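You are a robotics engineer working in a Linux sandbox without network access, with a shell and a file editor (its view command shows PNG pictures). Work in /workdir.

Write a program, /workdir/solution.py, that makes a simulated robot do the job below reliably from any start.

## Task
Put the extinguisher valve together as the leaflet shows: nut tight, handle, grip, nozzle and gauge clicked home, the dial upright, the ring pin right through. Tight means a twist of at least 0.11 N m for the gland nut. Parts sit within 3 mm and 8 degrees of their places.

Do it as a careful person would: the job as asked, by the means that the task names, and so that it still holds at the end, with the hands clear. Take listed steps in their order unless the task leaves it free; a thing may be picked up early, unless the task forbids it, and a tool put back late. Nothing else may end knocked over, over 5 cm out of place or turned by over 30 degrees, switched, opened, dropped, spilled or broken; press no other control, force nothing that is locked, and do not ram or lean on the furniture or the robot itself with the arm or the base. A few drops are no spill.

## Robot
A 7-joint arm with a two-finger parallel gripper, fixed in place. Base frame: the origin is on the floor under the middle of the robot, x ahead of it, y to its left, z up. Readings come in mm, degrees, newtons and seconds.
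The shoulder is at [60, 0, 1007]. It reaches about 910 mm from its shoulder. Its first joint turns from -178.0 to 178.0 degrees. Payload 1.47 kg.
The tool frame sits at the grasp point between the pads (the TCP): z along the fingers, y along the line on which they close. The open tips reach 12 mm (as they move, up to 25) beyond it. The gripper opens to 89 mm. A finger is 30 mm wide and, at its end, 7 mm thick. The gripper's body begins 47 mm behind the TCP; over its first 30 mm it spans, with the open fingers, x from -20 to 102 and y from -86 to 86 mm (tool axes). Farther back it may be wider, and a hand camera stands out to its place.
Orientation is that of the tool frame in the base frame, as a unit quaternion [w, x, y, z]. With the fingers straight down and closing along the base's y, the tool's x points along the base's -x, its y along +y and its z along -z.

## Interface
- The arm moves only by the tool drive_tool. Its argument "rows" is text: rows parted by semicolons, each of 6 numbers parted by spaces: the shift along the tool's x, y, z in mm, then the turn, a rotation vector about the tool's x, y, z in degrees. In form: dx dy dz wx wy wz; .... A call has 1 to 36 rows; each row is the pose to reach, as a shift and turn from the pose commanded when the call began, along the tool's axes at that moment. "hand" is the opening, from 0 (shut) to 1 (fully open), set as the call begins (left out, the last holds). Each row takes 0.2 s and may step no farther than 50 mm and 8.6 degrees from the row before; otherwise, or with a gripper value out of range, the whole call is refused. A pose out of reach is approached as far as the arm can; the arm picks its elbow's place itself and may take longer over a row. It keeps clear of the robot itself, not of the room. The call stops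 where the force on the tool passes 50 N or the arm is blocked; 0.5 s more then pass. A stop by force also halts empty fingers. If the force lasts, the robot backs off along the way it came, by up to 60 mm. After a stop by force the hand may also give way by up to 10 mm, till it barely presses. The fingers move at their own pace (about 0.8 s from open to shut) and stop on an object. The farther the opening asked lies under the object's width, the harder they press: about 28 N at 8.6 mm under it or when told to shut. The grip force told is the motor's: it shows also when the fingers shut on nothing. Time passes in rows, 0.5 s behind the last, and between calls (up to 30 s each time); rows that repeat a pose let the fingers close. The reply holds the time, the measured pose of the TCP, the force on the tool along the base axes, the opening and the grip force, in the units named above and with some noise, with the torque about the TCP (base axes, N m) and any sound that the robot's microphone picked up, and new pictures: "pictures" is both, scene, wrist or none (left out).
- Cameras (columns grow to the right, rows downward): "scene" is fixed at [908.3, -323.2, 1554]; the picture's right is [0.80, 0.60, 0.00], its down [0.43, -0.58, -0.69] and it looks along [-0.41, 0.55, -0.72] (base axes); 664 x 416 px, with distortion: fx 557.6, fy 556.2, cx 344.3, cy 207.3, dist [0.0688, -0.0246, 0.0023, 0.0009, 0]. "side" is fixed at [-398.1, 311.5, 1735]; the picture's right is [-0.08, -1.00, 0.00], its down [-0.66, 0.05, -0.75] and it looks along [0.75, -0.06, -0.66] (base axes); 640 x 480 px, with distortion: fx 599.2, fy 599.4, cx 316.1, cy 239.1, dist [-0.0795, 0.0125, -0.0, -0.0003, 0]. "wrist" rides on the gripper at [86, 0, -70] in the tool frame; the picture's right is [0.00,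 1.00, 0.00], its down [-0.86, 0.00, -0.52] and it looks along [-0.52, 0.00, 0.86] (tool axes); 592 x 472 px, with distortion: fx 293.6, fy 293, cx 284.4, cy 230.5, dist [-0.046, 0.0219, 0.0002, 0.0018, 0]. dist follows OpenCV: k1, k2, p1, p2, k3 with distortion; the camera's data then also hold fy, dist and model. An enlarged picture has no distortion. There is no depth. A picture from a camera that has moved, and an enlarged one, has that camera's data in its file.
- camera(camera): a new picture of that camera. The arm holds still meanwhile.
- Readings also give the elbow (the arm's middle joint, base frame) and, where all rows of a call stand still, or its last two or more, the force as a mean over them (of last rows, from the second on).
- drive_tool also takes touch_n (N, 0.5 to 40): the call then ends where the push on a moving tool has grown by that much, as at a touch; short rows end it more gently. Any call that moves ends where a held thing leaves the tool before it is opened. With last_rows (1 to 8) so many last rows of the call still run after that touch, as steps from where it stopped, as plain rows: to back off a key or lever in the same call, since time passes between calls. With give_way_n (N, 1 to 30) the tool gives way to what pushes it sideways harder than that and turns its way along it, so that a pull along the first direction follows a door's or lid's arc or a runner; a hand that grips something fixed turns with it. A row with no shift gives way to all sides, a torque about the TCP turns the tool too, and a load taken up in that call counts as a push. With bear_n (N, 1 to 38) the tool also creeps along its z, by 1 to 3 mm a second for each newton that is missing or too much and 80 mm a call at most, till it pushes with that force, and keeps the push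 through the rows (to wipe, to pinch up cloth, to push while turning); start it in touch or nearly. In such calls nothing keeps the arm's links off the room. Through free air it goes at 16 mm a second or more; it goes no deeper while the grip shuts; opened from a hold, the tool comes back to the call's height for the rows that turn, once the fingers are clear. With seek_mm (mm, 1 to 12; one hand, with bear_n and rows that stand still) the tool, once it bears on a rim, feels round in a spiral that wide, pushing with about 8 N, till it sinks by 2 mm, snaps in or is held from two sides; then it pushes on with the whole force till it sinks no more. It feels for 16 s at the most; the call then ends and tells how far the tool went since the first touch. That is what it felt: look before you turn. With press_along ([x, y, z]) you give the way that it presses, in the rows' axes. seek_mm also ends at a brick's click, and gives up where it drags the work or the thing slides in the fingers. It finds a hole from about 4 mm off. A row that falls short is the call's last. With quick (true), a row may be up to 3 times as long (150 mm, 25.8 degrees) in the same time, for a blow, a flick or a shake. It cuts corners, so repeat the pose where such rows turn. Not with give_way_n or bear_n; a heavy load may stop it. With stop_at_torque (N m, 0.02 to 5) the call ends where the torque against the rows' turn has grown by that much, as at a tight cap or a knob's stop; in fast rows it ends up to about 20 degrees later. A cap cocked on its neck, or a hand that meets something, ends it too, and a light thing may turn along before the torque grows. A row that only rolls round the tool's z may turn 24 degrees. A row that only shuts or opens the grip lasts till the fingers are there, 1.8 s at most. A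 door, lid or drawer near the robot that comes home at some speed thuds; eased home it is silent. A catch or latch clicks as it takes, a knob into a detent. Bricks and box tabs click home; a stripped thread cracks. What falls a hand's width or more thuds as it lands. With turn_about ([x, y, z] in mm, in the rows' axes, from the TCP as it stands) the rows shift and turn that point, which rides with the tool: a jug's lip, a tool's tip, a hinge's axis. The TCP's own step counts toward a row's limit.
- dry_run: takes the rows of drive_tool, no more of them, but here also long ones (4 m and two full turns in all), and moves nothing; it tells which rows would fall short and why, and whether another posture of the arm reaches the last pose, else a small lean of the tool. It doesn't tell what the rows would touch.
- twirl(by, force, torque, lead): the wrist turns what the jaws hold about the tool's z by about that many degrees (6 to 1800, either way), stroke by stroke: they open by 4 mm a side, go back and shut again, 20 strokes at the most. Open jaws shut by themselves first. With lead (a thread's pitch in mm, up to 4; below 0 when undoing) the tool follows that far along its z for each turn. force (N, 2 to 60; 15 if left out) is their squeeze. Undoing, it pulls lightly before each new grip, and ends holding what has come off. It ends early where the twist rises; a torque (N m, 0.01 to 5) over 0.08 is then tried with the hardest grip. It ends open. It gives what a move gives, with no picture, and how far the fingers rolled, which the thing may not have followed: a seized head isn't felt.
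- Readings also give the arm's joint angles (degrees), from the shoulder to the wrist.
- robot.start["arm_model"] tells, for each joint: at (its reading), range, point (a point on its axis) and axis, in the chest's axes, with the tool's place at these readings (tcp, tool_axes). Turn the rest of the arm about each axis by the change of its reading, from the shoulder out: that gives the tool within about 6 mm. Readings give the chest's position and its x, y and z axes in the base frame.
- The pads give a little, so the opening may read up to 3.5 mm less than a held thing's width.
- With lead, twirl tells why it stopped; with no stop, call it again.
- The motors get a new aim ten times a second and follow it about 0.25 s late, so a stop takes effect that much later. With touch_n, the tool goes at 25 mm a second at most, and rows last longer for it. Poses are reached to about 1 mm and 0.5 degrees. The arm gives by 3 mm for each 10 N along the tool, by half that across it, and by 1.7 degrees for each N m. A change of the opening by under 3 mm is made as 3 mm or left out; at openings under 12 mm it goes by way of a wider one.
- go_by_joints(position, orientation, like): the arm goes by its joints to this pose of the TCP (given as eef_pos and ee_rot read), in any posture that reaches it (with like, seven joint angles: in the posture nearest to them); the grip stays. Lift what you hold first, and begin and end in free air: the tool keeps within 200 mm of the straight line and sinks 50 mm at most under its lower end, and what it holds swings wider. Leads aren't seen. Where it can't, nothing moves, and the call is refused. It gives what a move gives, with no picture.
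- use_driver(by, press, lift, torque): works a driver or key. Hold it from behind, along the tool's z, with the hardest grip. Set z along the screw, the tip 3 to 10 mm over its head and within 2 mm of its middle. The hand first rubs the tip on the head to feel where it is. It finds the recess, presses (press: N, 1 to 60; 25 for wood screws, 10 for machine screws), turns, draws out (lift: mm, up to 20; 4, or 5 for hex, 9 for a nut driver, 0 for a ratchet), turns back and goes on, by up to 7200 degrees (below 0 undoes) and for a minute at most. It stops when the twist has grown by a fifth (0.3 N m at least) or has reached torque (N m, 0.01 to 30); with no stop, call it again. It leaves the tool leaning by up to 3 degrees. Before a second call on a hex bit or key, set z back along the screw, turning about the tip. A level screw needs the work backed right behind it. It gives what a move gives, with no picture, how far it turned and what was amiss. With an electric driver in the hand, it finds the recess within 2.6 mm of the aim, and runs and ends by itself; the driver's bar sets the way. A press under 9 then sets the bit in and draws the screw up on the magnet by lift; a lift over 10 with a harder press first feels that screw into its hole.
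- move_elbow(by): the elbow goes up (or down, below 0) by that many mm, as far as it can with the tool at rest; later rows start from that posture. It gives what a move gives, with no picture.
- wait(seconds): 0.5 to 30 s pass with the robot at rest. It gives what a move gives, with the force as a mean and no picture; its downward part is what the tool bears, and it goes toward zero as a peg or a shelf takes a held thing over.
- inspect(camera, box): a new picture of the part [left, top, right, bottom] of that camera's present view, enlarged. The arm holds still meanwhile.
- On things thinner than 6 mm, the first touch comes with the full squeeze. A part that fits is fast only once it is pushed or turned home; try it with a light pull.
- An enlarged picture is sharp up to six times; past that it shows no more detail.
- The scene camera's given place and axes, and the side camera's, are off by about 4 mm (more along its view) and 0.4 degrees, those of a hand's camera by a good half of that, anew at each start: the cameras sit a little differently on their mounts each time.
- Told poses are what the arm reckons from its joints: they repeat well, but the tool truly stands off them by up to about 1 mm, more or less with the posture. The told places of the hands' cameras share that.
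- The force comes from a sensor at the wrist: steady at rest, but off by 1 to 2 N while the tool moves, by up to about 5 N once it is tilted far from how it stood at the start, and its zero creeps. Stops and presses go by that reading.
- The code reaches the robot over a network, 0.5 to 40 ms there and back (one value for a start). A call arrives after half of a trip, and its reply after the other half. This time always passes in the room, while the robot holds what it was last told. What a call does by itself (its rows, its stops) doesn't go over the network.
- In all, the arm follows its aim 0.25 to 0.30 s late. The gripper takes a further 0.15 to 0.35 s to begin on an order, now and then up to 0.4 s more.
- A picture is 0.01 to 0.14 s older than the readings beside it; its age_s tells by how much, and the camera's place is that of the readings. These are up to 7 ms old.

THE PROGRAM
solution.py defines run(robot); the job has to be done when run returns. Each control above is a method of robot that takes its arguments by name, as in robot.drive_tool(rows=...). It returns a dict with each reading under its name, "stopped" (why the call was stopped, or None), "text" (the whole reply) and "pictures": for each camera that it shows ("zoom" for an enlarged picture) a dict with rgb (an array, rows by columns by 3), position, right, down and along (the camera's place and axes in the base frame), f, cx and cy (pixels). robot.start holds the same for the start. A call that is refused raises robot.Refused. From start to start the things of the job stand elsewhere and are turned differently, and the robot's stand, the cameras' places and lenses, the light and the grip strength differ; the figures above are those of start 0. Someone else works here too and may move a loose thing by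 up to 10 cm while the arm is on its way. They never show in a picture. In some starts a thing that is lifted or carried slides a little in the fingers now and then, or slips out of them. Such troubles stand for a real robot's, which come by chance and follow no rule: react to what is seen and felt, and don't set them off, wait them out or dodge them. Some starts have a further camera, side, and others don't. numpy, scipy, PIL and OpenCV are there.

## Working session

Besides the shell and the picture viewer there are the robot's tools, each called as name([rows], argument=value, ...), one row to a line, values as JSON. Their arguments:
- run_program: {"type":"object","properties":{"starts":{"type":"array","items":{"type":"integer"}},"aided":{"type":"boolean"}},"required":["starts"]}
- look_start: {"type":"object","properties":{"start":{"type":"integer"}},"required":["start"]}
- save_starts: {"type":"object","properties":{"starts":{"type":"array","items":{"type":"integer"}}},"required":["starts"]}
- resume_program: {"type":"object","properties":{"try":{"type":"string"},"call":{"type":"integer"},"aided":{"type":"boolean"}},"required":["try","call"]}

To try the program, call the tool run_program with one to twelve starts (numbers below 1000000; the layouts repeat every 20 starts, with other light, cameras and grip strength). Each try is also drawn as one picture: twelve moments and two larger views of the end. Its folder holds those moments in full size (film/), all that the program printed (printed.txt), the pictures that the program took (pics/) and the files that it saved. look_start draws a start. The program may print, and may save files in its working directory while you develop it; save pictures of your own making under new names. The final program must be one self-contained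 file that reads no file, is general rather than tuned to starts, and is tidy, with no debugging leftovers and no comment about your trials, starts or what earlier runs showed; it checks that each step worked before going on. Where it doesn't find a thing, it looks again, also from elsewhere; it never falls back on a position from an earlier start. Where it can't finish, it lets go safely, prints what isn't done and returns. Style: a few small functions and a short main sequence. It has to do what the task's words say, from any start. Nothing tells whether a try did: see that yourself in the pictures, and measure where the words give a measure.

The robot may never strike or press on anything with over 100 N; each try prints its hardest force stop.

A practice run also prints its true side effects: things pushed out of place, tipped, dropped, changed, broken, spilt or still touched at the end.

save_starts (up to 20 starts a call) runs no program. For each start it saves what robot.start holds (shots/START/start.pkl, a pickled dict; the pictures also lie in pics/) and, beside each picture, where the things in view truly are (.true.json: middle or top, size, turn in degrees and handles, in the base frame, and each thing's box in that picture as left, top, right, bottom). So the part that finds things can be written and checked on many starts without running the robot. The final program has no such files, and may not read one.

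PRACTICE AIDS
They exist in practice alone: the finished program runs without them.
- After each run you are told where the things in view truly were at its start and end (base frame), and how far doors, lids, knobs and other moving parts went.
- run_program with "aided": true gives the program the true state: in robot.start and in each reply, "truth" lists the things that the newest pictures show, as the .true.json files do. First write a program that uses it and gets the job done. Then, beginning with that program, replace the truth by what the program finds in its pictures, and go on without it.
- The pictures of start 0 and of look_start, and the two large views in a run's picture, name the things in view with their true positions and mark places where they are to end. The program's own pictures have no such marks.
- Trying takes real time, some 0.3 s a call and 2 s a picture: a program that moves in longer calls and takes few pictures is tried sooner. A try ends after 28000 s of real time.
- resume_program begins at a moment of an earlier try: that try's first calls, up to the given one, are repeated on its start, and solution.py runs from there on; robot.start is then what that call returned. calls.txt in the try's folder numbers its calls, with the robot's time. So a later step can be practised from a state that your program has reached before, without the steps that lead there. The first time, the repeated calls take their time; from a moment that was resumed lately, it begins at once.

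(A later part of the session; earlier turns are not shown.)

```bash
cd /workdir; wc -l src/*; ls runs | tail -20
```

```text
  244 src/1_geometry.py
  152 src/2_models.py
  252 src/3_vision.py
  189 src/4_arm.py
  184 src/5_parts.py
  123 src/6_cell.py
  261 src/7_find.py
  128 src/8_plan.py
  338 src/9_job.py
 1871 total
052_start133
052_start134
052_start137
052_start138
053_start137
054_start1
054_start12
054_start123
054_start15
054_start18
054_start7
055_start12
056_start7
057_start15
058_start12
058_start123
058_start16
058_start2
058_start7
058_start9
```

```bash
cd /workdir; cat src/9_job.py
```

```text
# ---------------------------------------------------------------- handling

def go_near(cell, T, q, offset):
    """Travel to the pose that lies by an offset beside T, in the posture akin to q."""
    near = shift(offset) @ T
    postures, reached = cell.chain.solve([near], q)
    if not reached[0]:
        raise Trouble("the way to a hold is out of reach")
    cell.travel(near, postures[0], touch_n=8)


def way_off(cell, part):
    """The direction and length of the first move with a part: off its seat, out from under the valve, or just up."""
    if perched(cell, part):
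        return -cell.way(part), part.lead
    valve = cell.fixtures[:1] + [(p.shape, p.pose) for p in cell.parts if p.home]
    if clearances(part.shape, part.pose, np.outer(range(8, 80, 6), Z), valve, 2).min() < 1:
        return unit(unit((apply(part.pose, part.shape.middle) - cell.valve[:3, 3]) * [1, 1, 0]) + .2 * Z), 35
    return Z, 25


def take(cell, part):
    """Grip the part as planned, after a last look, and lift it or draw it off the valve."""
    plan, width = part.plan, part.plan.group.width
    T = plan.poses[0] @ plan.grasp
    cell.fingers(width + MARGIN)
    go_near(cell, T, plan.postures[0], -45 * T[:3, 2])
    view = cell.picture(apply(plan.poses[0], part.shape.middle), part.shape.radius + 15)
    starts = [shift(d) @ plan.poses[0] for d in (0 * Z, *2.5 * around(Z, 4))]
    seen, score = best_match(part.shape, starts, [view], (1.2, 1.2, .5, .3, .3, 1.5), cell.things(part))
    note("pregrasp", part, seen, score, plan.poses[0])
    if score < .42:
        raise Trouble(f"the {part.name} is no longer where it was")
    T = seen @ plan.grasp
    cell.home_in(T @ shift(-30 * Z))
    if cell.advance(T[:3, 2], 30, touch_n=4) > 3:
        raise Trouble(f"the fingers met something at the {part.name}")
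    if part.name == "ring pin" and not plan.group.seats:       # lying flat, it is caught only with the tips right down
        cell.lower(2)
    cell.fingers(0)
    if not max(2, width - 3.5) < cell.opening < width + 2.5:
        cell.fingers(width + MARGIN)
        raise Trouble(f"the {part.name} was not gripped properly")
    cell.held, cell.in_hand = part, inv(plan.grasp @ nudge(twist(inv(T) @ cell.T) * [1, 0, 1, 0, 1, 0]))
    cell.advance(*way_off(cell, part))


def let_go(cell):
    """Open the fingers a little and draw them back."""
    if cell.held:
        cell.held.pose, cell.held = cell.carried, None
    cell.line(cell.T, opening=cell.opening + MARGIN)
    cell.advance(cell.T[:3, 2], -40)


def measure_hold(cell, view):
    """Find how the held part sits between the pads now: it may have slid on the way. False if it is not made out."""
    part, pads = cell.held, cell.T @ shift(15 * Z)
    play = 1.5, .4, 1.5, part.wobble, 1.5, part.wobble
    T, score = matched(part.shape, cell.carried, [view], play, cell.things(), pads)
    note("inhand", part, T, score, cell.carried)
    cell.in_hand = inv(cell.T) @ read_dial(part, T, [view])
    return score > .42


def set_down(cell, goal, posture):
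    """Put the held part on the bench or into the holder, in that pose."""
    part = cell.held
    go_near(cell, goal @ inv(cell.in_hand), posture, 22 * Z)
    measure_hold(cell, cell.picture(apply(cell.carried, part.shape.middle), part.shape.radius + 15))
    cell.home_in(shift(20 * Z) @ goal @ inv(cell.in_hand))
    if cell.lower(22) > 7:
        raise Trouble(f"the {part.name} met something as it was set down")
    let_go(cell)
    part.pose = goal


def hemmed_in(cell, part):
    return bottom(part.shape, part.pose) < cell.table + 3 and clearance(part.shape, part.pose, cell.things(part)) < 10


def draw_clear(cell, part):
    """Draw a part towards free room, with the shut finger tips on the middle of its top or else on its freest edge."""
    note("DRAG")
    top, hand, ways, others = foremost(part.shape, part.pose, Z), hand_shape(0), 25 * around(Z, 16), cell.things(part)
    room = clearances(part.shape, part.pose, ways, others, 25) + clearances(part.shape, part.pose, ways / 2, others, 2)
    outward, off_bench = ways @ unit(top - cell.chain.shoulder), cell.from_edge(top + 2 * ways) < 20
    way = ways[np.argmax(room - 25 * off_bench - outward / 10)]
    leans = [SAME] + [turn(axis, lean) for axis in around(Z, 8) for lean in (20, 40, 55)]
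    turns = [L @ turn(X, 180) @ S for L in leans for S in spins(30)]
    path = np.array([20 * Z, 10 * Z, 0 * Z, way / 2, way, way + 15 * Z, way + 30 * Z])
    for spot in (top, foremost(part.shape, part.pose, Z + way / 100)):
        goals = [shift(spot - foremost(hand, R, -Z)) @ R for R in turns]
        postures, strain = cell.chain.postures(goals, cell.table)
        gaps = np.array([clearances(hand, T, path, others, 10).min() if reached else 0
                         for T, reached in zip(goals, np.isfinite(strain))])
        best = np.argmin(strain + [angle(R[:3, 2], -Z) / 20 for R in turns] - gaps + 100 * (gaps < 2))
        if gaps[best] >= 2:
            break
    else:
        raise Trouble(f"the fingers cannot get at the {part.name}")
    cell.fingers(0)
    go_near(cell, goals[best], postures[best], 20 * Z)
    cell.lower(24)
    cell.advance(-Z, 2.5)
    cell.line(shift(way) @ cell.aim, 3)
    cell.advance(Z, 30)
    part.pose = None if perched(cell, part) else shift(way) @ part.pose


def put_back(cell, part):
    """Set the held part down the way it was taken up, on a free spot of the bench if one is handy."""
    taken = part.plan.poses[0]
    goals = [stood(part, S @ taken, spot) for spot in free_spots(cell, part) for S in spins(30)] + [taken]
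    hands = [T @ inv(cell.in_hand) for T in goals]
    postures, strain = cell.chain.postures(hands, cell.table)
    best = np.argmin(strain - [cell.gap(T, 10) for T in hands] + 8 * (np.arange(len(goals)) == len(goals) - 1))
    set_down(cell, goals[best], postures[best])


def recover(cell):
    """Put down what is held, or has slipped and was caught again, and get the hand clear of everything."""
    with suppress(Trouble):
        if cell.held:
            put_back(cell, cell.held)
    with suppress(Trouble):
        cell.line(cell.aim, rest=3)
        if cell.held or cell.opening > 1.5 and cell.reading["grip_force"] > 10:
            cell.lower(cell.lowest(cell.T))
            let_go(cell)
        elif min(cell.gap(cell.T, 15), cell.lowest(cell.T)) < 15:
            cell.line(cell.T @ shift(-35 * Z), 15, 1)


# ---------------------------------------------------------------- assembling

def valve_seen(cell, view):
    """Where a picture shows the valve; the arm and the camera are a little off in each posture."""
    return fit(BODY, cell.valve, [view], (1.3, 1.3, 1.3, .2, .2, .3), cell.things()[1:] + cell.moving(cell.T)[1:])[0]


def line_up(cell, part, way):
    """Line the held part up before its seat by sight. Returns its pose at the seat."""
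    before, goal = shift(-part.lead * way), part.plan.poses[1]
    cell.line(before @ goal @ inv(cell.in_hand), 15, 1)
    view = cell.picture((apply(cell.carried, part.shape.middle) + apply(cell.valve, 70 * Z)) / 2, 70)
    seen = measure_hold(cell, view)
    goal = valve_seen(cell, view) @ inv(cell.valve) @ goal
    note("host", None, goal, 0, part.plan.poses[1])
    T = goal @ inv(cell.in_hand)
    if not seen or min(cell.lowest(T), clearance(hand_shape(round(cell.opening)), T, cell.things(), 1)) < -.5:
        raise Trouble(f"the {part.name} has slid too far in the fingers")
    cell.home_in(before @ T)
    return goal


def slide_in(cell, part, goal, way):
    """Move the held part to its seat, feeling for the opening where it catches, and click it in.

    Rubbing round on the rim would turn the nozzle in the fingers, so that one is only touched to it here and there.
    """
    def left():
        return (goal - cell.carried)[:3, 3] @ way

    idle, cell.clicked = cell.force, False
    for again in range(3):
        if again and part.name == "nozzle":
            cell.probe(way)
        elif again:
            cell.seek(way)
        cell.advance(way, max(0, left() + 6), touch_n=part.touch)
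        note("left %.1f" % left())
        if left() < part.entered:
            if part.clicks:
                cell.press(way, left() + 3, part.force, idle)
                note("pressed %.1f" % left())
            if cell.clicked or part.name != "grip":     # a grip that has not clicked would tip off
                return True
            break
    cell.advance(way, left() - part.lead)
    return False


def insert(cell, part):
    way = cell.way(part)
    go_near(cell, part.plan.poses[1] @ inv(cell.in_hand), part.plan.postures[1], -part.lead * way)
    if not any(slide_in(cell, part, line_up(cell, part, way), way) for _ in range(2)):
        raise Trouble(f"the {part.name} did not go in")
    part.placed = True
    let_go(cell)
    return cell.clicked


def push_home(cell, part):
    """Press on the back of a placed part with the finger tips. True if it clicks or is felt to be all the way in."""
    way, plan, goal = cell.way(part), part.seating, part.seating.poses[1]
    opening = 8 if part.name == "gauge" else max(0, plan.group.width - 10)
    hand = pose((goal @ plan.grasp)[:3, :3])
    leading_edge = apply(hand, (np.clip(150 * way @ hand[:3, 0], -15, 15), 0, tip_reach(opening)))
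    T = shift(apply(goal, part.shape.cloud[:, 2].max() * Z) - leading_edge) @ hand
    cell.fingers(opening)
    go_near(cell, T, plan.postures[1], -20 * way)
    cell.home_in(shift(-20 * way) @ T)
    idle, cell.clicked = cell.force, False
    left = cell.advance(way, 20, touch_n=4)
    note("tips at %.1f" % left)
    force = cell.press(way, left + 3 * part.clicks, 43 if part.clicks else 8, idle)
    left = (T - cell.T)[:3, 3] @ way
    cell.advance(way, -15)
    return cell.clicked or left < 1.5 and (force > 30 or not part.clicks)


def tighten(cell):
    """Grip the placed nut from above and screw it down until the twist rises."""
    goals = [cell.valve @ shift((98 + tip_reach(27)) * Z) @ turn(X, 180) @ S for S in spins(30)]
    postures, strain = cell.chain.postures(goals, cell.table)
    best = np.argmin(strain + (postures[:, 6] / 150) ** 2)
    cell.fingers(38)
    go_near(cell, goals[best], postures[best], 35 * Z)
    cell.home_in(shift(30 * Z) @ goals[best])
    if cell.advance(-Z, 30, touch_n=4) > 3:
        raise Trouble("the fingers met something at the nut")
    tight = any("torque" in str(cell.call("twirl", by=720, force=20, torque=.2, lead=1.5)["stopped"]) for _ in range(3))
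    cell.aim = cell.T
    cell.advance(Z, 45)
    return tight


def seat_views(cell, part, sides=((-50, 35), (50, 35))):
    """Pictures of a part's seat, each set right by the valve body in it."""
    middle = apply(part.seating.poses[1], part.shape.middle)
    views = [cell.look(middle, part.shape.radius + 40, *side, 220) for side in sides]
    for view in views:
        view.T = cell.valve @ inv(valve_seen(cell, view)) @ view.T
    return views


def find_perched(cell, part, views):
    """The pose in which the part hangs askew at its seat, or None."""
    way, seat, others = cell.way(part), part.seating.poses[1], cell.things(part)
    axes = frame(way, cell.valve[:3, :3] @ (X + Z), apply(seat, part.shape.middle))
    aside = 3 * np.arange(-4 - part.shape.radius // 12, 5 + part.shape.radius // 12)
    spots = apply(axes, np.vstack([grid(aside, aside, deep) for deep in np.arange(aside.max() - 3, -part.lead, -3)]))
    spots = spots[~BODY.contains(apply(inv(cell.valve), spots))]
    upright, found = pose(seat[:3, :3]) @ shift(-part.shape.middle), []
    for lean in (0, 6, 12, 18, 24, 32, 42, 54, 66, 78, 90):
        poses = [turn((axes @ S)[:3, 0], lean) @ upright for S in spins(30 if lean else 360)]
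        found += search(part.shape, poses, spots, views, 3, 1)
    found.sort(key=lambda f: -f[0])
    fits = [matched(part.shape, T, views, (3, 3, 3, 8, 8, 8), others) for _, T in found[:5]]
    T, score = max(fits, key=lambda f: f[1], default=(None, 0))
    note("perched", part, T, score, seat)
    return T if score > .75 else None


def check_seat(cell, part):
    """Look whether the part is right home, or straight at its seat and worth a push, or has to be taken off again."""
    way, hidden = cell.way(part), part.settles > 20
    home = part.pose = shift(part.settles * way) @ part.seating.poses[1]
    views = seat_views(cell, part, [(0, 88)]) if hidden else seat_views(cell, part)
    starts = [shift(-out * way) @ home for out in ((0,) if hidden else (0, 4, 8))]
    T, score = best_match(part.shape, starts, views, (2, 2, 2, 3, 3, 3), [] if hidden else cell.things(part))
    T = read_dial(part, T, views)
    note("final", part, T, score, home)
    off, askew = norm(apply(T, part.shape.middle) - apply(home, part.shape.middle)), norm(twist(inv(home) @ T)[3:])
    fast = part.secured or not (part.clicks or part.name == "gland nut")
    rim_bare = coloured(views, "bright", apply(cell.valve, 10 * around(Z, 24) + 99 * Z)).mean() < .05
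    there = score > part.sure and (rim_bare or not hidden)
    turned = there and part.name == "gauge" and askew > 7.5
    part.home = there and fast and off < (4.5 if part.clicks else 2.5) and askew < 7.5
    part.placed = part.home or there and part.pushes < 2 and not turned
    if part.placed or turned:
        part.pose = home if part.home else T
    else:
        part.pose = find_perched(cell, part, seat_views(cell, part) if hidden else views)


def advance_part(cell, part):
    """Bring the part one stage nearer to being home."""
    if part.placed:
        part.pushes += 1
        part.secured = tighten(cell) if part.name == "gland nut" else push_home(cell, part)
    else:
        if not perched(cell, part):
            locate(cell, part)
        part.plan, part.secured, part.pushes = choose_plan(cell, part), False, 0
        if not part.plan or part.plan.cost > 15 and hemmed_in(cell, part):
            return draw_clear(cell, part)
        note("plan", part)
        take(cell, part)
        if not part.plan.seating:
            return set_down(cell, part.plan.poses[1], part.plan.postures[1])
        part.seating = part.plan
        part.secured = insert(cell, part)
    check_seat(cell, part)


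def install(cell, part):
    """Work on one part until it is home, putting right what goes wrong."""
    troubles = 0
    for _ in range(18):
        try:
            if part.pose is None and part.seating:
                check_seat(cell, part)
            if part.home:
                return
            advance_part(cell, part)
        except Lost:
            raise
        except Trouble as trouble:
            print(f"{trouble}; trying again")
            recover(cell)
            troubles += 1
            if perched(cell, part):
                part.pose = None
            if part.plan:
                part.plan.group.costs = part.plan.group.costs + 1
            if troubles % 3 == 0 and not part.placed:
                part.vain, part.pose = part.pose, None
    raise Lost(f"the {part.name} could not be fitted")


def run(robot):
    cell = Cell(robot)
    parked = cell.T, cell.q
    try:
        find_valve(cell)
        take_stock(cell, 0)
        for part in cell.parts:
            install(cell, part)
        for part in cell.parts[4:-1]:       # see that the later steps have loosened nothing
            check_seat(cell, part)
            install(cell, part)
    except Trouble as trouble:
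        print(f"Stopped: {trouble}. Not done: {', '.join(p.name for p in cell.parts if not p.home)}.")
        recover(cell)
    with suppress(Trouble):
        cell.travel(*parked)
```

```bash
cd /workdir; cat src/8_plan.py src/6_cell.py src/4_arm.py
```

```text
# ---------------------------------------------------------------- choosing holds

MARGIN = 9      # how much wider than a part the fingers open


@dataclass(eq=False)
class Plan:
    """One hold, with the part's pose and the arm's posture where it is taken and where it is brought."""
    cost: float
    group: Holds
    grasp: np.ndarray
    poses: list
    postures: list
    seating: bool


class Site:
    """How easily each of a part's holds can be had while the part is at some pose."""

    def __init__(self, cell, part, T, overrun=(0, 0, 0)):
        self.cell, self.part, self.overrun, self.rated = cell, part, overrun, {}
        self.floor = min(cell.table + 4, bottom(part.shape, T))
        self.poses = np.array([T @ S for S in part.symmetries])
        goals = np.array([self.poses @ group.grasp for group in part.holds])
        self.strain, self.postures = np.full(goals.shape[:2], np.inf), np.zeros((*goals.shape[:2], 7))
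        downward = goals[..., 2, 2] < .1
        if downward.any():
            self.postures[downward], self.strain[downward] = cell.chain.postures(goals[downward], cell.table)

    def rate(self, number):
        """Costs of a group's holds for each of the part's equivalent poses."""
        if number not in self.rated:
            group, strain = self.part.holds[number], self.strain[number]
            costs = self.rated[number] = np.full((len(strain), len(group.costs)), np.inf)
            for i in np.argsort(strain):
                T = self.poses[i] @ group.grasp
                moves = group.shifts @ T[:3, :3].T + self.overrun
                low = bottom(hand_shape(group.width), T) + moves[:, 2] - self.floor
                if strain[i] < costs.min() + 1 and low.max() > 0:
                    gaps = clearances(hand_shape(group.width, MARGIN), T, moves, self.cell.things(self.part), 8)
                    crowding = 4 * ramp(low, 3, 0) + 5 * ramp(gaps, 3, .3) + ramp(gaps, 8, 3)
                    costs[i] = np.where((low > 0) & (gaps > .3), strain[i] + crowding, np.inf)
        return self.rated[number]


def best_hold(here, there, seating):
    """The cheapest Plan that takes the part from one site to the other, or None."""
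    groups, best = here.part.holds, None
    least = [group.costs.min() if group.seats or not seating else np.inf for group in groups]
    bounds = here.strain.min(1) + there.strain.min(1) + least
    for n in np.argsort(bounds):
        if bounds[n] >= (best.cost if best else np.inf):
            break
        costs = groups[n].costs + here.rate(n).min(0) + there.rate(n).min(0)
        k = costs.argmin()
        if costs[k] < (best.cost if best else np.inf):
            ends = [(site, site.rate(n)[:, k].argmin()) for site in (here, there)]
            best = Plan(costs[k], groups[n], groups[n].grasp @ shift(groups[n].shifts[k]),
                        [site.poses[i] for site, i in ends], [site.postures[n, i] for site, i in ends], seating)
    return best


def free_spots(cell, part):
    """Places on the bench to set the part down at: the roomiest within easy reach first."""
    spots = apply(cell.valve, grid(range(-260, 281, 20), range(-180, 141, 20)))
    spots = spots[cell.from_edge(spots) > part.shape.radius + 12]
    clouds = [apply(T, shape.cloud[::4]) for shape, T in cell.things(part)]
    room = np.min([norm(spots[:, None, :2] - cloud[:, :2]).min(1) for cloud in clouds], 0) - part.shape.radius
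    reach = norm((spots - cell.chain.shoulder)[:, :2])
    cost = ((reach - 520) / 110) ** 2 + 4 * ramp(room, 80, 0) + 2 * ramp(cell.from_edge(spots), 110, 30)
    floor, chosen = floor_spots(cell), []
    for i in np.argsort(cost):
        level = floor[norm(floor - spots[i]).argmin()]
        if room[i] > 5 and norm(level - spots[i]) < 4 and all(norm(spots[i] - other) > 90 for other in chosen):
            chosen.append(spots[i])
    return chosen[:2]


def stood(part, T, spot):
    """The pose, turned like T, in which the part stands on a spot."""
    return shift(spot - apply(T, part.shape.middle) * [1, 1, 0] - bottom(part.shape, T) * Z) @ T


def ledges(cell, part):
    """Poses in which the pin lies on the holder with its ring over the edge, where the fingers can reach below it."""
    tips = ((0, 2, -30), (0, 2, 30), (90, 32, 0))
    flat = [S @ turn(Z, side) @ shift((out, aside, 19.7)) @ tipped(90) @ turn(Z, 90)
            for S in spins(180) for side, out, aside in tips]
    poses = [T @ U for shape, T in cell.fixtures if shape is HOLDER for U in flat]
    return [T for T in poses if clearance(part.shape, T, cell.things(part)[3:], 5) > 4]


def cheapest(site, goals):
    """The best Plan from a site to one of the goals, its cost including the way on from there; or None."""
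    plans = [(best_hold(site, goal, onward == 0), onward) for goal, onward in goals]
    return min((replace(p, cost=p.cost + onward) for p, onward in plans if p), key=lambda p: p.cost, default=None)


def best_stopover(cell, part, here, seat):
    """A Plan that sets the part down so that it can be taken better; or None."""
    spots, known = free_spots(cell, part), [(seat, 0)]
    for T in part.stopovers:
        places = [stood(part, U, spot) for spot, U in product(spots, part.placements(T, 12))]
        sites = [Site(cell, part, U) for U in (ledges(cell, part) if part.name == "ring pin" else places)]
        onward = [cheapest(site, known) for site in sites]
        goals = sorted(((site, 3 + (p.cost if p else 30)) for site, p in zip(sites, onward)), key=lambda g: g[1])
        plan = cheapest(here, goals)
        if plan:
            return plan
        known += goals[:4]


def perched(cell, part):
    return part.pose is not None and bottom(part.shape, part.pose) > cell.table + 35


def choose_plan(cell, part):
    """Straight to the seat if that is handy, else by way of the bench; or None. A dial is first read from above."""
    here = Site(cell, part, part.pose)
    seat = Site(cell, part, cell.valve @ part.seat, 1.5 * part.clicks * cell.way(part))
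    plans = [best_hold(here, seat, True)] if part.name != "gauge" or part.pose[2, 2] > .9 else [None]
    if plans[0] and perched(cell, part):        # up on the valve, a roomy hold matters more than a short way
        plans[0].cost *= 1.8
    if not plans[0] or plans[0].cost > 9:
        plans.append(best_stopover(cell, part, here, seat))
    return min(filter(None, plans), key=lambda p: p.cost, default=None)


# ---------------------------------------------------------------- moving among the things

BENCH_HEIGHT = 750.


def between(T, U, count):
    way = twist(inv(T) @ U)
    return [T @ nudge(way * k / count) for k in range(1, count + 1)]


class Cell(Arm):
    """The arm together with what is known of the bench around it."""

    def __init__(self, robot):
        self.valve = shift(BENCH_HEIGHT * Z)
        self.fixtures, self.strangers, self.outline, self.parts = [], [], None, make_parts()
        self.held, self.in_hand = None, SAME
        super().__init__(robot)

    def call(self, control, **arguments):
        reply = super().call(control, **arguments)
        if self.held and (self.opening < 1.5 or "left the tool" in str(reply.get("stopped"))):
            part, self.held, self.aim = self.held, None, self.T
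            part.pose = None
            raise Trouble(f"the {part.name} slipped out of the fingers")
        return reply

    @property
    def carried(self):
        return self.T @ self.in_hand

    @property
    def table(self):
        return self.valve[2, 3]

    def way(self, part):
        return self.valve[:3, :3] @ part.way

    def from_edge(self, points):
        """How far inside the bench's outline the points lie."""
        return -(points[..., :2] @ self.outline[:, :2].T + self.outline[:, 2]).max(-1)

    def things(self, *without):
        placed = [(p.shape, p.pose) for p in self.parts if p.pose is not None and p not in (self.held, *without)]
        return self.fixtures + self.strangers + placed

    def screened(self, views):
        """The views, with the valve marked as hiding what lies behind it."""
        for view in views:
            view.screens += [(BRASS, self.valve)] + [(p.shape, p.pose) for p in self.parts if p.home]
        return views

    def moving(self, T):
        return [(hand_shape(round(self.opening)), T)] + ([(self.held.shape, T @ self.in_hand)] if self.held else [])

    def lowest(self, T):
        return min(bottom(*thing) for thing in self.moving(T)) - self.table

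    def gap(self, T, within):
        return min(clearance(*thing, self.things(), within) for thing in self.moving(T))

    def raised(self, T, q, height):
        """A pose and posture above T at the given height: drawn in, pushed out or steeper, as the reach needs."""
        if self.lowest(T) >= height:
            return T, q
        inward, downward = unit((self.chain.shoulder - T[:3, 3]) * [1, 1, 0]), np.cross(T[:3, 2], -Z) @ T[:3, :3]
        goals = [shift((height - self.lowest(U)) * Z + pull * inward) @ U
                 for U in (T, T @ nudge([0, 0, 0, *55 * downward])) for pull in (0, 30, -40, 70, -80, 120, 190)]
        postures, reached = self.chain.solve(goals, q)
        least = self.gap(T, 7) - 1.5
        for i in np.argsort(np.isinf(self.chain.strain(postures, self.table)), kind="stable"):
            if reached[i] and all(self.gap(U, 8) > least for U in between(T, goals[i], 8)):
                return goals[i], postures[i]
        return None

    def travel(self, T, q, **guard):
        """Go up, over by the joints and down to pose T in posture q, as low as is safe."""
        self.aim = self.T
        for height in (105, 150, 200, 260, 340):
            start, end = self.raised(self.aim, self.q, height), self.raised(T, q, height)
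            if not (start and end):
                continue
            postures = np.linspace(start[1], end[1], 37)
            poses = self.chain.forward(postures)[0]
            least = min(self.gap(start[0], 30) - 8, self.gap(end[0], 30) - 8)
            if all(self.lowest(U) > 85 and self.gap(U, 30) > max(least, 3) for U in poses):
                break
        else:
            raise Trouble("no free way was found")
        if start[0] is not self.aim:
            self.glide(start[0])
        poses[-1], hop = end[0], 36 // int(np.clip(np.ceil(np.abs(start[1] - end[1])[:6].max() / 70), 1, 4))
        for k in range(hop, 37, hop):
            self.swing(poses[k - hop + 1:k + 1], postures[k])
        if end[0] is not T:
            self.glide(T, **guard)

    def look(self, point, radius, side=0, elevation=55, distance=200, roll=None, subject=None):
        """A picture of the point from about `side` degrees off the direction in which the robot stands."""
        toward = self.chain.shoulder - point
        azimuth = np.degrees(np.arctan2(toward[1], toward[0])) + side
        changes = np.array(list(product((0, -25, 25, -50, 50), (0, -14, 14, 28), range(0, 360, 45))))
        ways = [heading(azimuth + a, min(elevation + e, 88)) for a, e, _ in changes]
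        goals = [frame(-way, np.cross(Z, way), point + distance * way) @ turn(Z, spin) @ inv(CAMERA @ self.mount)
                 for way, spin in zip(ways, changes[:, 2])]
        postures, strain = self.chain.postures(goals, self.table)
        cost = strain + (changes[:, 0] / 25) ** 2 + (changes[:, 1] / 18) ** 2 + norm(postures - self.q) / 150
        if roll is not None:
            cost += 6 * (1 - np.cos(np.radians(changes[:, 2] - roll)))
        for shape, U in self.things(subject) if subject else ():
            cost += 4 * shape.hides(apply(inv(U), point + distance * np.array(ways)), apply(inv(U), point), -4)
        for i in np.argsort(cost)[:np.isfinite(cost).sum()]:
            if self.lowest(goals[i]) > 50 and self.gap(goals[i], 25) >= 25:
                with suppress(Trouble):
                    self.travel(goals[i], postures[i])
                    if self.opening < 80 and clearance(hand_shape(FULL_OPENING), self.T, self.things()) > 8:
                        self.fingers(FULL_OPENING)
                    return self.picture(point, radius)
        if distance > 450:
            raise Trouble("no place to look from was found")
        return self.look(point, radius, side, elevation, distance + 70, roll, subject)


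# ---------------------------------------------------------------- the arm

class Chain:
    """The arm's kinematics, for many postures at once."""

    def __init__(self, start):
        model, chest = start["arm_model"], pose(np.array(start["chest axes"]).T, start["chest position"])
        self.zero, (self.low, self.high) = np.array(model["at"]), np.array(model["range"]).T
        self.points, self.axes = apply(chest, model["point"]), unit(model["axis"]) @ chest[:3, :3].T
        self.tool = chest @ pose(np.array(model["tool_axes"]).T, model["tcp"])
        self.shoulder = self.points[0]

    def forward(self, q):
        """Tool poses, and a point and the direction of each joint's axis."""
        T, (points, axes) = np.tile(SAME, (len(q), 1, 1)), np.zeros((2, len(q), 7, 3))
        turns = Rotation.from_rotvec(((q - self.zero)[..., None] * self.axes).reshape(-1, 3), degrees=True)
        for i, R in enumerate(turns.as_matrix().reshape(-1, 7, 3, 3).swapaxes(0, 1)):
            axes[:, i], points[:, i] = T[:, :3, :3] @ self.axes[i], T[:, :3, :3] @ self.points[i] + T[:, :3, 3]
            T[:, :3, :3] = T[:, :3, :3] @ R
            T[:, :3, 3] = points[:, i] - T[:, :3, :3] @ self.points[i]
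        return T @ self.tool, points, axes

    def solve(self, goals, q, rounds=30, wrap=False):
        """Postures near q that reach the goals, and whether each does."""
        goals, q = np.array(goals), np.array(np.broadcast_to(q, (len(goals), 7)), float)
        for _ in range(rounds):
            T, points, axes = self.forward(q)
            off = Rotation.from_matrix(goals[:, :3, :3] @ T[:, :3, :3].swapaxes(1, 2)).as_rotvec()
            error = np.hstack([(goals[:, :3, 3] - T[:, :3, 3]) / 300, off])
            J = np.concatenate([np.cross(axes, T[:, None, :3, 3] - points) / 300, axes], 2)
            step = np.degrees(J @ np.linalg.solve(J.swapaxes(1, 2) @ J + 1e-3 * np.eye(6), error[..., None]))[..., 0]
            q += step * np.minimum(1, 25 / (np.abs(step).max(1, keepdims=True) + 1e-9))
            if wrap:
                q[:, 6] = (q[:, 6] + 180) % 360 - 180
            q = np.clip(q, self.low, self.high)
        return q, np.abs(error).max(1) < 2e-3

    def strain(self, q, table):
        """Cost of postures: infinite at the joints' ends, with a flipped wrist, a low arm or near the column."""
        T, points, _ = self.forward(q)
        room = np.minimum(q - self.low, self.high - q).min(1)
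        hand = [T[:, :3, 3], points[:, 4], T[:, :3, :3] @ CAMERA[:3, 3] + T[:, :3, 3], T[:, :3, 3] - 260 * T[:, :3, 2]]
        column = np.min([norm((p - self.shoulder)[:, :2]) for p in hand], 0)
        cost = (q[:, 2] / 70) ** 2 + (q[:, 4] / 120) ** 2 + 2 * ramp(room, 35, 12) + 2 * ramp(q[:, 3], 65, 35)
        cost += 2.5 * ramp(q[:, 5], 25, 3) + 4 * ramp(np.abs(q[:, 0]), 100, 135) + 4 * ramp(q[:, 3], 150, 166)
        high = (points[:, 3, 2] > self.shoulder[2]) & (points[:, 4:, 2].min(1) > table + 85)
        good = high & (room > 12) & (q[:, 3] > 35) & (q[:, 3] < 166) & (q[:, 5] > 3) & (column > 165)
        return np.where(good, cost + 2 * ramp(column, 240, 165), np.inf)

    def postures(self, goals, table):
        """The easiest posture for each goal, and its strain."""
        goals = np.array(goals)
        wrist = goals[:, :3, 3] - 250 * goals[:, :3, 2] - self.shoulder
        seeds = np.array([(0, 15, 0, 100, 0, 60, 0), (0, 15, 0, 100, 70, 50, -90), (0, 15, 0, 100, -70, 50, 90)], float)
        seeds = seeds[:, None].repeat(len(goals), 1)
        seeds[..., 0] = np.degrees(np.arctan2(wrist[:, 1], wrist[:, 0]))
        q, reached = self.solve(np.tile(goals, (len(seeds), 1, 1)), seeds.reshape(-1, 7), wrap=True)
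        strain = np.where(reached, self.strain(q, table), np.inf).reshape(len(seeds), -1)
        best = strain.argmin(0), np.arange(len(goals))
        return q.reshape(seeds.shape)[best], strain[best]


class Arm:
    """The robot's controls in terms of base-frame poses."""

    def __init__(self, robot):
        self.robot, self.reading, self.chain = robot, robot.start, Chain(robot.start)
        self.aim, self.mount, self.wood, self.clicked = self.T, SAME, WOOD, False

    @property
    def T(self):
        return pose(Rotation.from_quat(np.roll(self.reading["ee_rot"], -1)).as_matrix(), self.reading["eef_pos"])

    @property
    def q(self):
        return np.array(self.reading["joint angles"])

    @property
    def opening(self):
        return self.reading["gripper_width"]

    @property
    def force(self):
        return np.array(self.reading.get("mean force", self.reading["force"]))

    def call(self, control, **arguments):
        try:
            reply = getattr(self.robot, control)(**arguments)
        except self.robot.Refused as refusal:
            raise Refusal(f"{control} was refused: {refusal}") from None
        heard = str(reply.get("heard"))
        self.clicked = (self.clicked or "snap" in heard) and "pop" not in heard
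        if "gripper_width" in reply:
            self.reading = reply
        return reply

    def line(self, T, step=40., rest=0, opening=None, **options):
        """Go straight to T in rows of at most `step`, then stand for `rest` rows. True if nothing stopped it."""
        way = twist(inv(self.aim) @ T)
        count = max(1, int(np.ceil(max(norm(way[:3]) / step, norm(way[3:]) / min(8, step)))))
        if count + rest > 36:
            halfway = self.aim @ nudge(way / 2)
            return self.line(halfway, step, 0, opening, **options) and self.line(T, step, rest, **options)
        rows = ";".join(" ".join(f"{v:.3f}" for v in way * min(1, (i + 1) / count)) for i in range(count + rest))
        if opening is not None:
            options["hand"] = float(np.clip(opening / FULL_OPENING, 0, 1))
        stopped = self.call("drive_tool", rows=rows, **options)["stopped"]
        self.aim = self.T if stopped else T
        return not stopped

    def home_in(self, T):
        """Go straight to T and take out half of what the arm then lacks of it; the rest is scatter."""
        self.line(T, 15, 1)
        lack = twist(inv(self.T) @ T)
        if np.abs(lack).max() > .5:
            self.line(self.aim @ nudge(lack / 2), 15, 1)

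    def advance(self, way, length, **guard):
        """Go so far along a direction from where the arm aims. Returns how much of it was left."""
        start = self.T[:3, 3]
        self.line(shift(length * way) @ self.aim, 3 if guard else 15, 1, **guard)
        return length - (self.T[:3, 3] - start) @ way

    def lower(self, length):
        """Go down to a light touch, and on while that gains ground: noise can feign one. Returns the length left."""
        for attempt in range(6):
            before, length = length, self.advance(-Z, length, touch_n=2.5)
            if length < .5 or attempt and before - length < 1.5:
                break
        return length

    def seek(self, way):
        """Bear lightly along a direction and feel round for an opening."""
        along, still = (way @ self.T[:3, :3]).tolist(), ";".join(["0 0 0 0 0 0"] * 3)
        if not self.call("drive_tool", rows=still, bear_n=8, seek_mm=4, press_along=along)["stopped"]:
            self.aim = self.T
            self.advance(way, 4, touch_n=1)
        self.aim = self.T

    def probe(self, way):
        """Touch at a few spots close round the present one, and end before the one that lies deepest."""
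        touches = [self.T]
        for aside in 1.2 * around(way, 5):
            self.line(shift(aside - 2.5 * way) @ touches[0], 15, 1)
            self.advance(way, 6, touch_n=2)
            touches.append(self.T)
        self.line(shift(-2.5 * way) @ max(touches, key=lambda T: T[:3, 3] @ way), 15, 1)

    def press(self, way, length, most, idle):
        """Push on up to a click, a length or a force over `idle`, giving way to side loads. Returns the force."""
        start = self.T[:3, 3]
        for _ in range(25):
            load, gone = self.force - idle, self.T[:3, 3] - start
            if self.clicked or -load @ way > most or gone @ way > length:
                break
            aside = .2 * load - .7 * gone
            if not self.line(shift(2.5 * way + aside - aside @ way * way) @ self.aim, rest=2):
                break
        self.line(self.T)
        return -load @ way

    def fingers(self, opening):
        self.line(self.aim, opening=opening)

    def glide(self, T, **guard):
        if not self.line(T, 30, **guard) or norm(self.T[:3, 3] - T[:3, 3]) > 5:
            self.aim = self.T
            raise Trouble("the hand was held up on its way")

    def swing(self, way, q):
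        """Go by the joints to the last pose of a way, in posture q; if refused, follow the way in straight moves."""
        position, orientation = way[-1][:3, 3], np.roll(Rotation.from_matrix(way[-1][:3, :3]).as_quat(), 1)
        try:
            self.call("go_by_joints", position=position.tolist(), orientation=orientation.tolist(), like=q.tolist())
            self.aim = self.T
        except Refusal:
            for T in way[2::3]:
                self.glide(T, touch_n=10)

    def picture(self, point, radius):
        """An enlarged picture of the wrist camera that takes in a ball about the point."""
        lens, local = self.robot.start["pictures"]["wrist"], apply(inv(self.T @ CAMERA @ self.mount), point)
        size = np.array(lens["rgb"].shape[1::-1])
        half = size * np.clip(lens["f"] * radius / max(local[2], 1) / size[1], 1 / 12, .49)
        middle = np.clip([lens["cx"], lens["cy"]] + lens["f"] * local[:2] / max(local[2], 1), half, size - half)
        reply = self.call("inspect", camera="wrist", box=[int(v) for v in np.r_[middle - half, middle + half]])
        return View(reply["pictures"]["zoom"], self.mount, [(hand_shape(round(self.opening)), self.T)], self.wood)
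```

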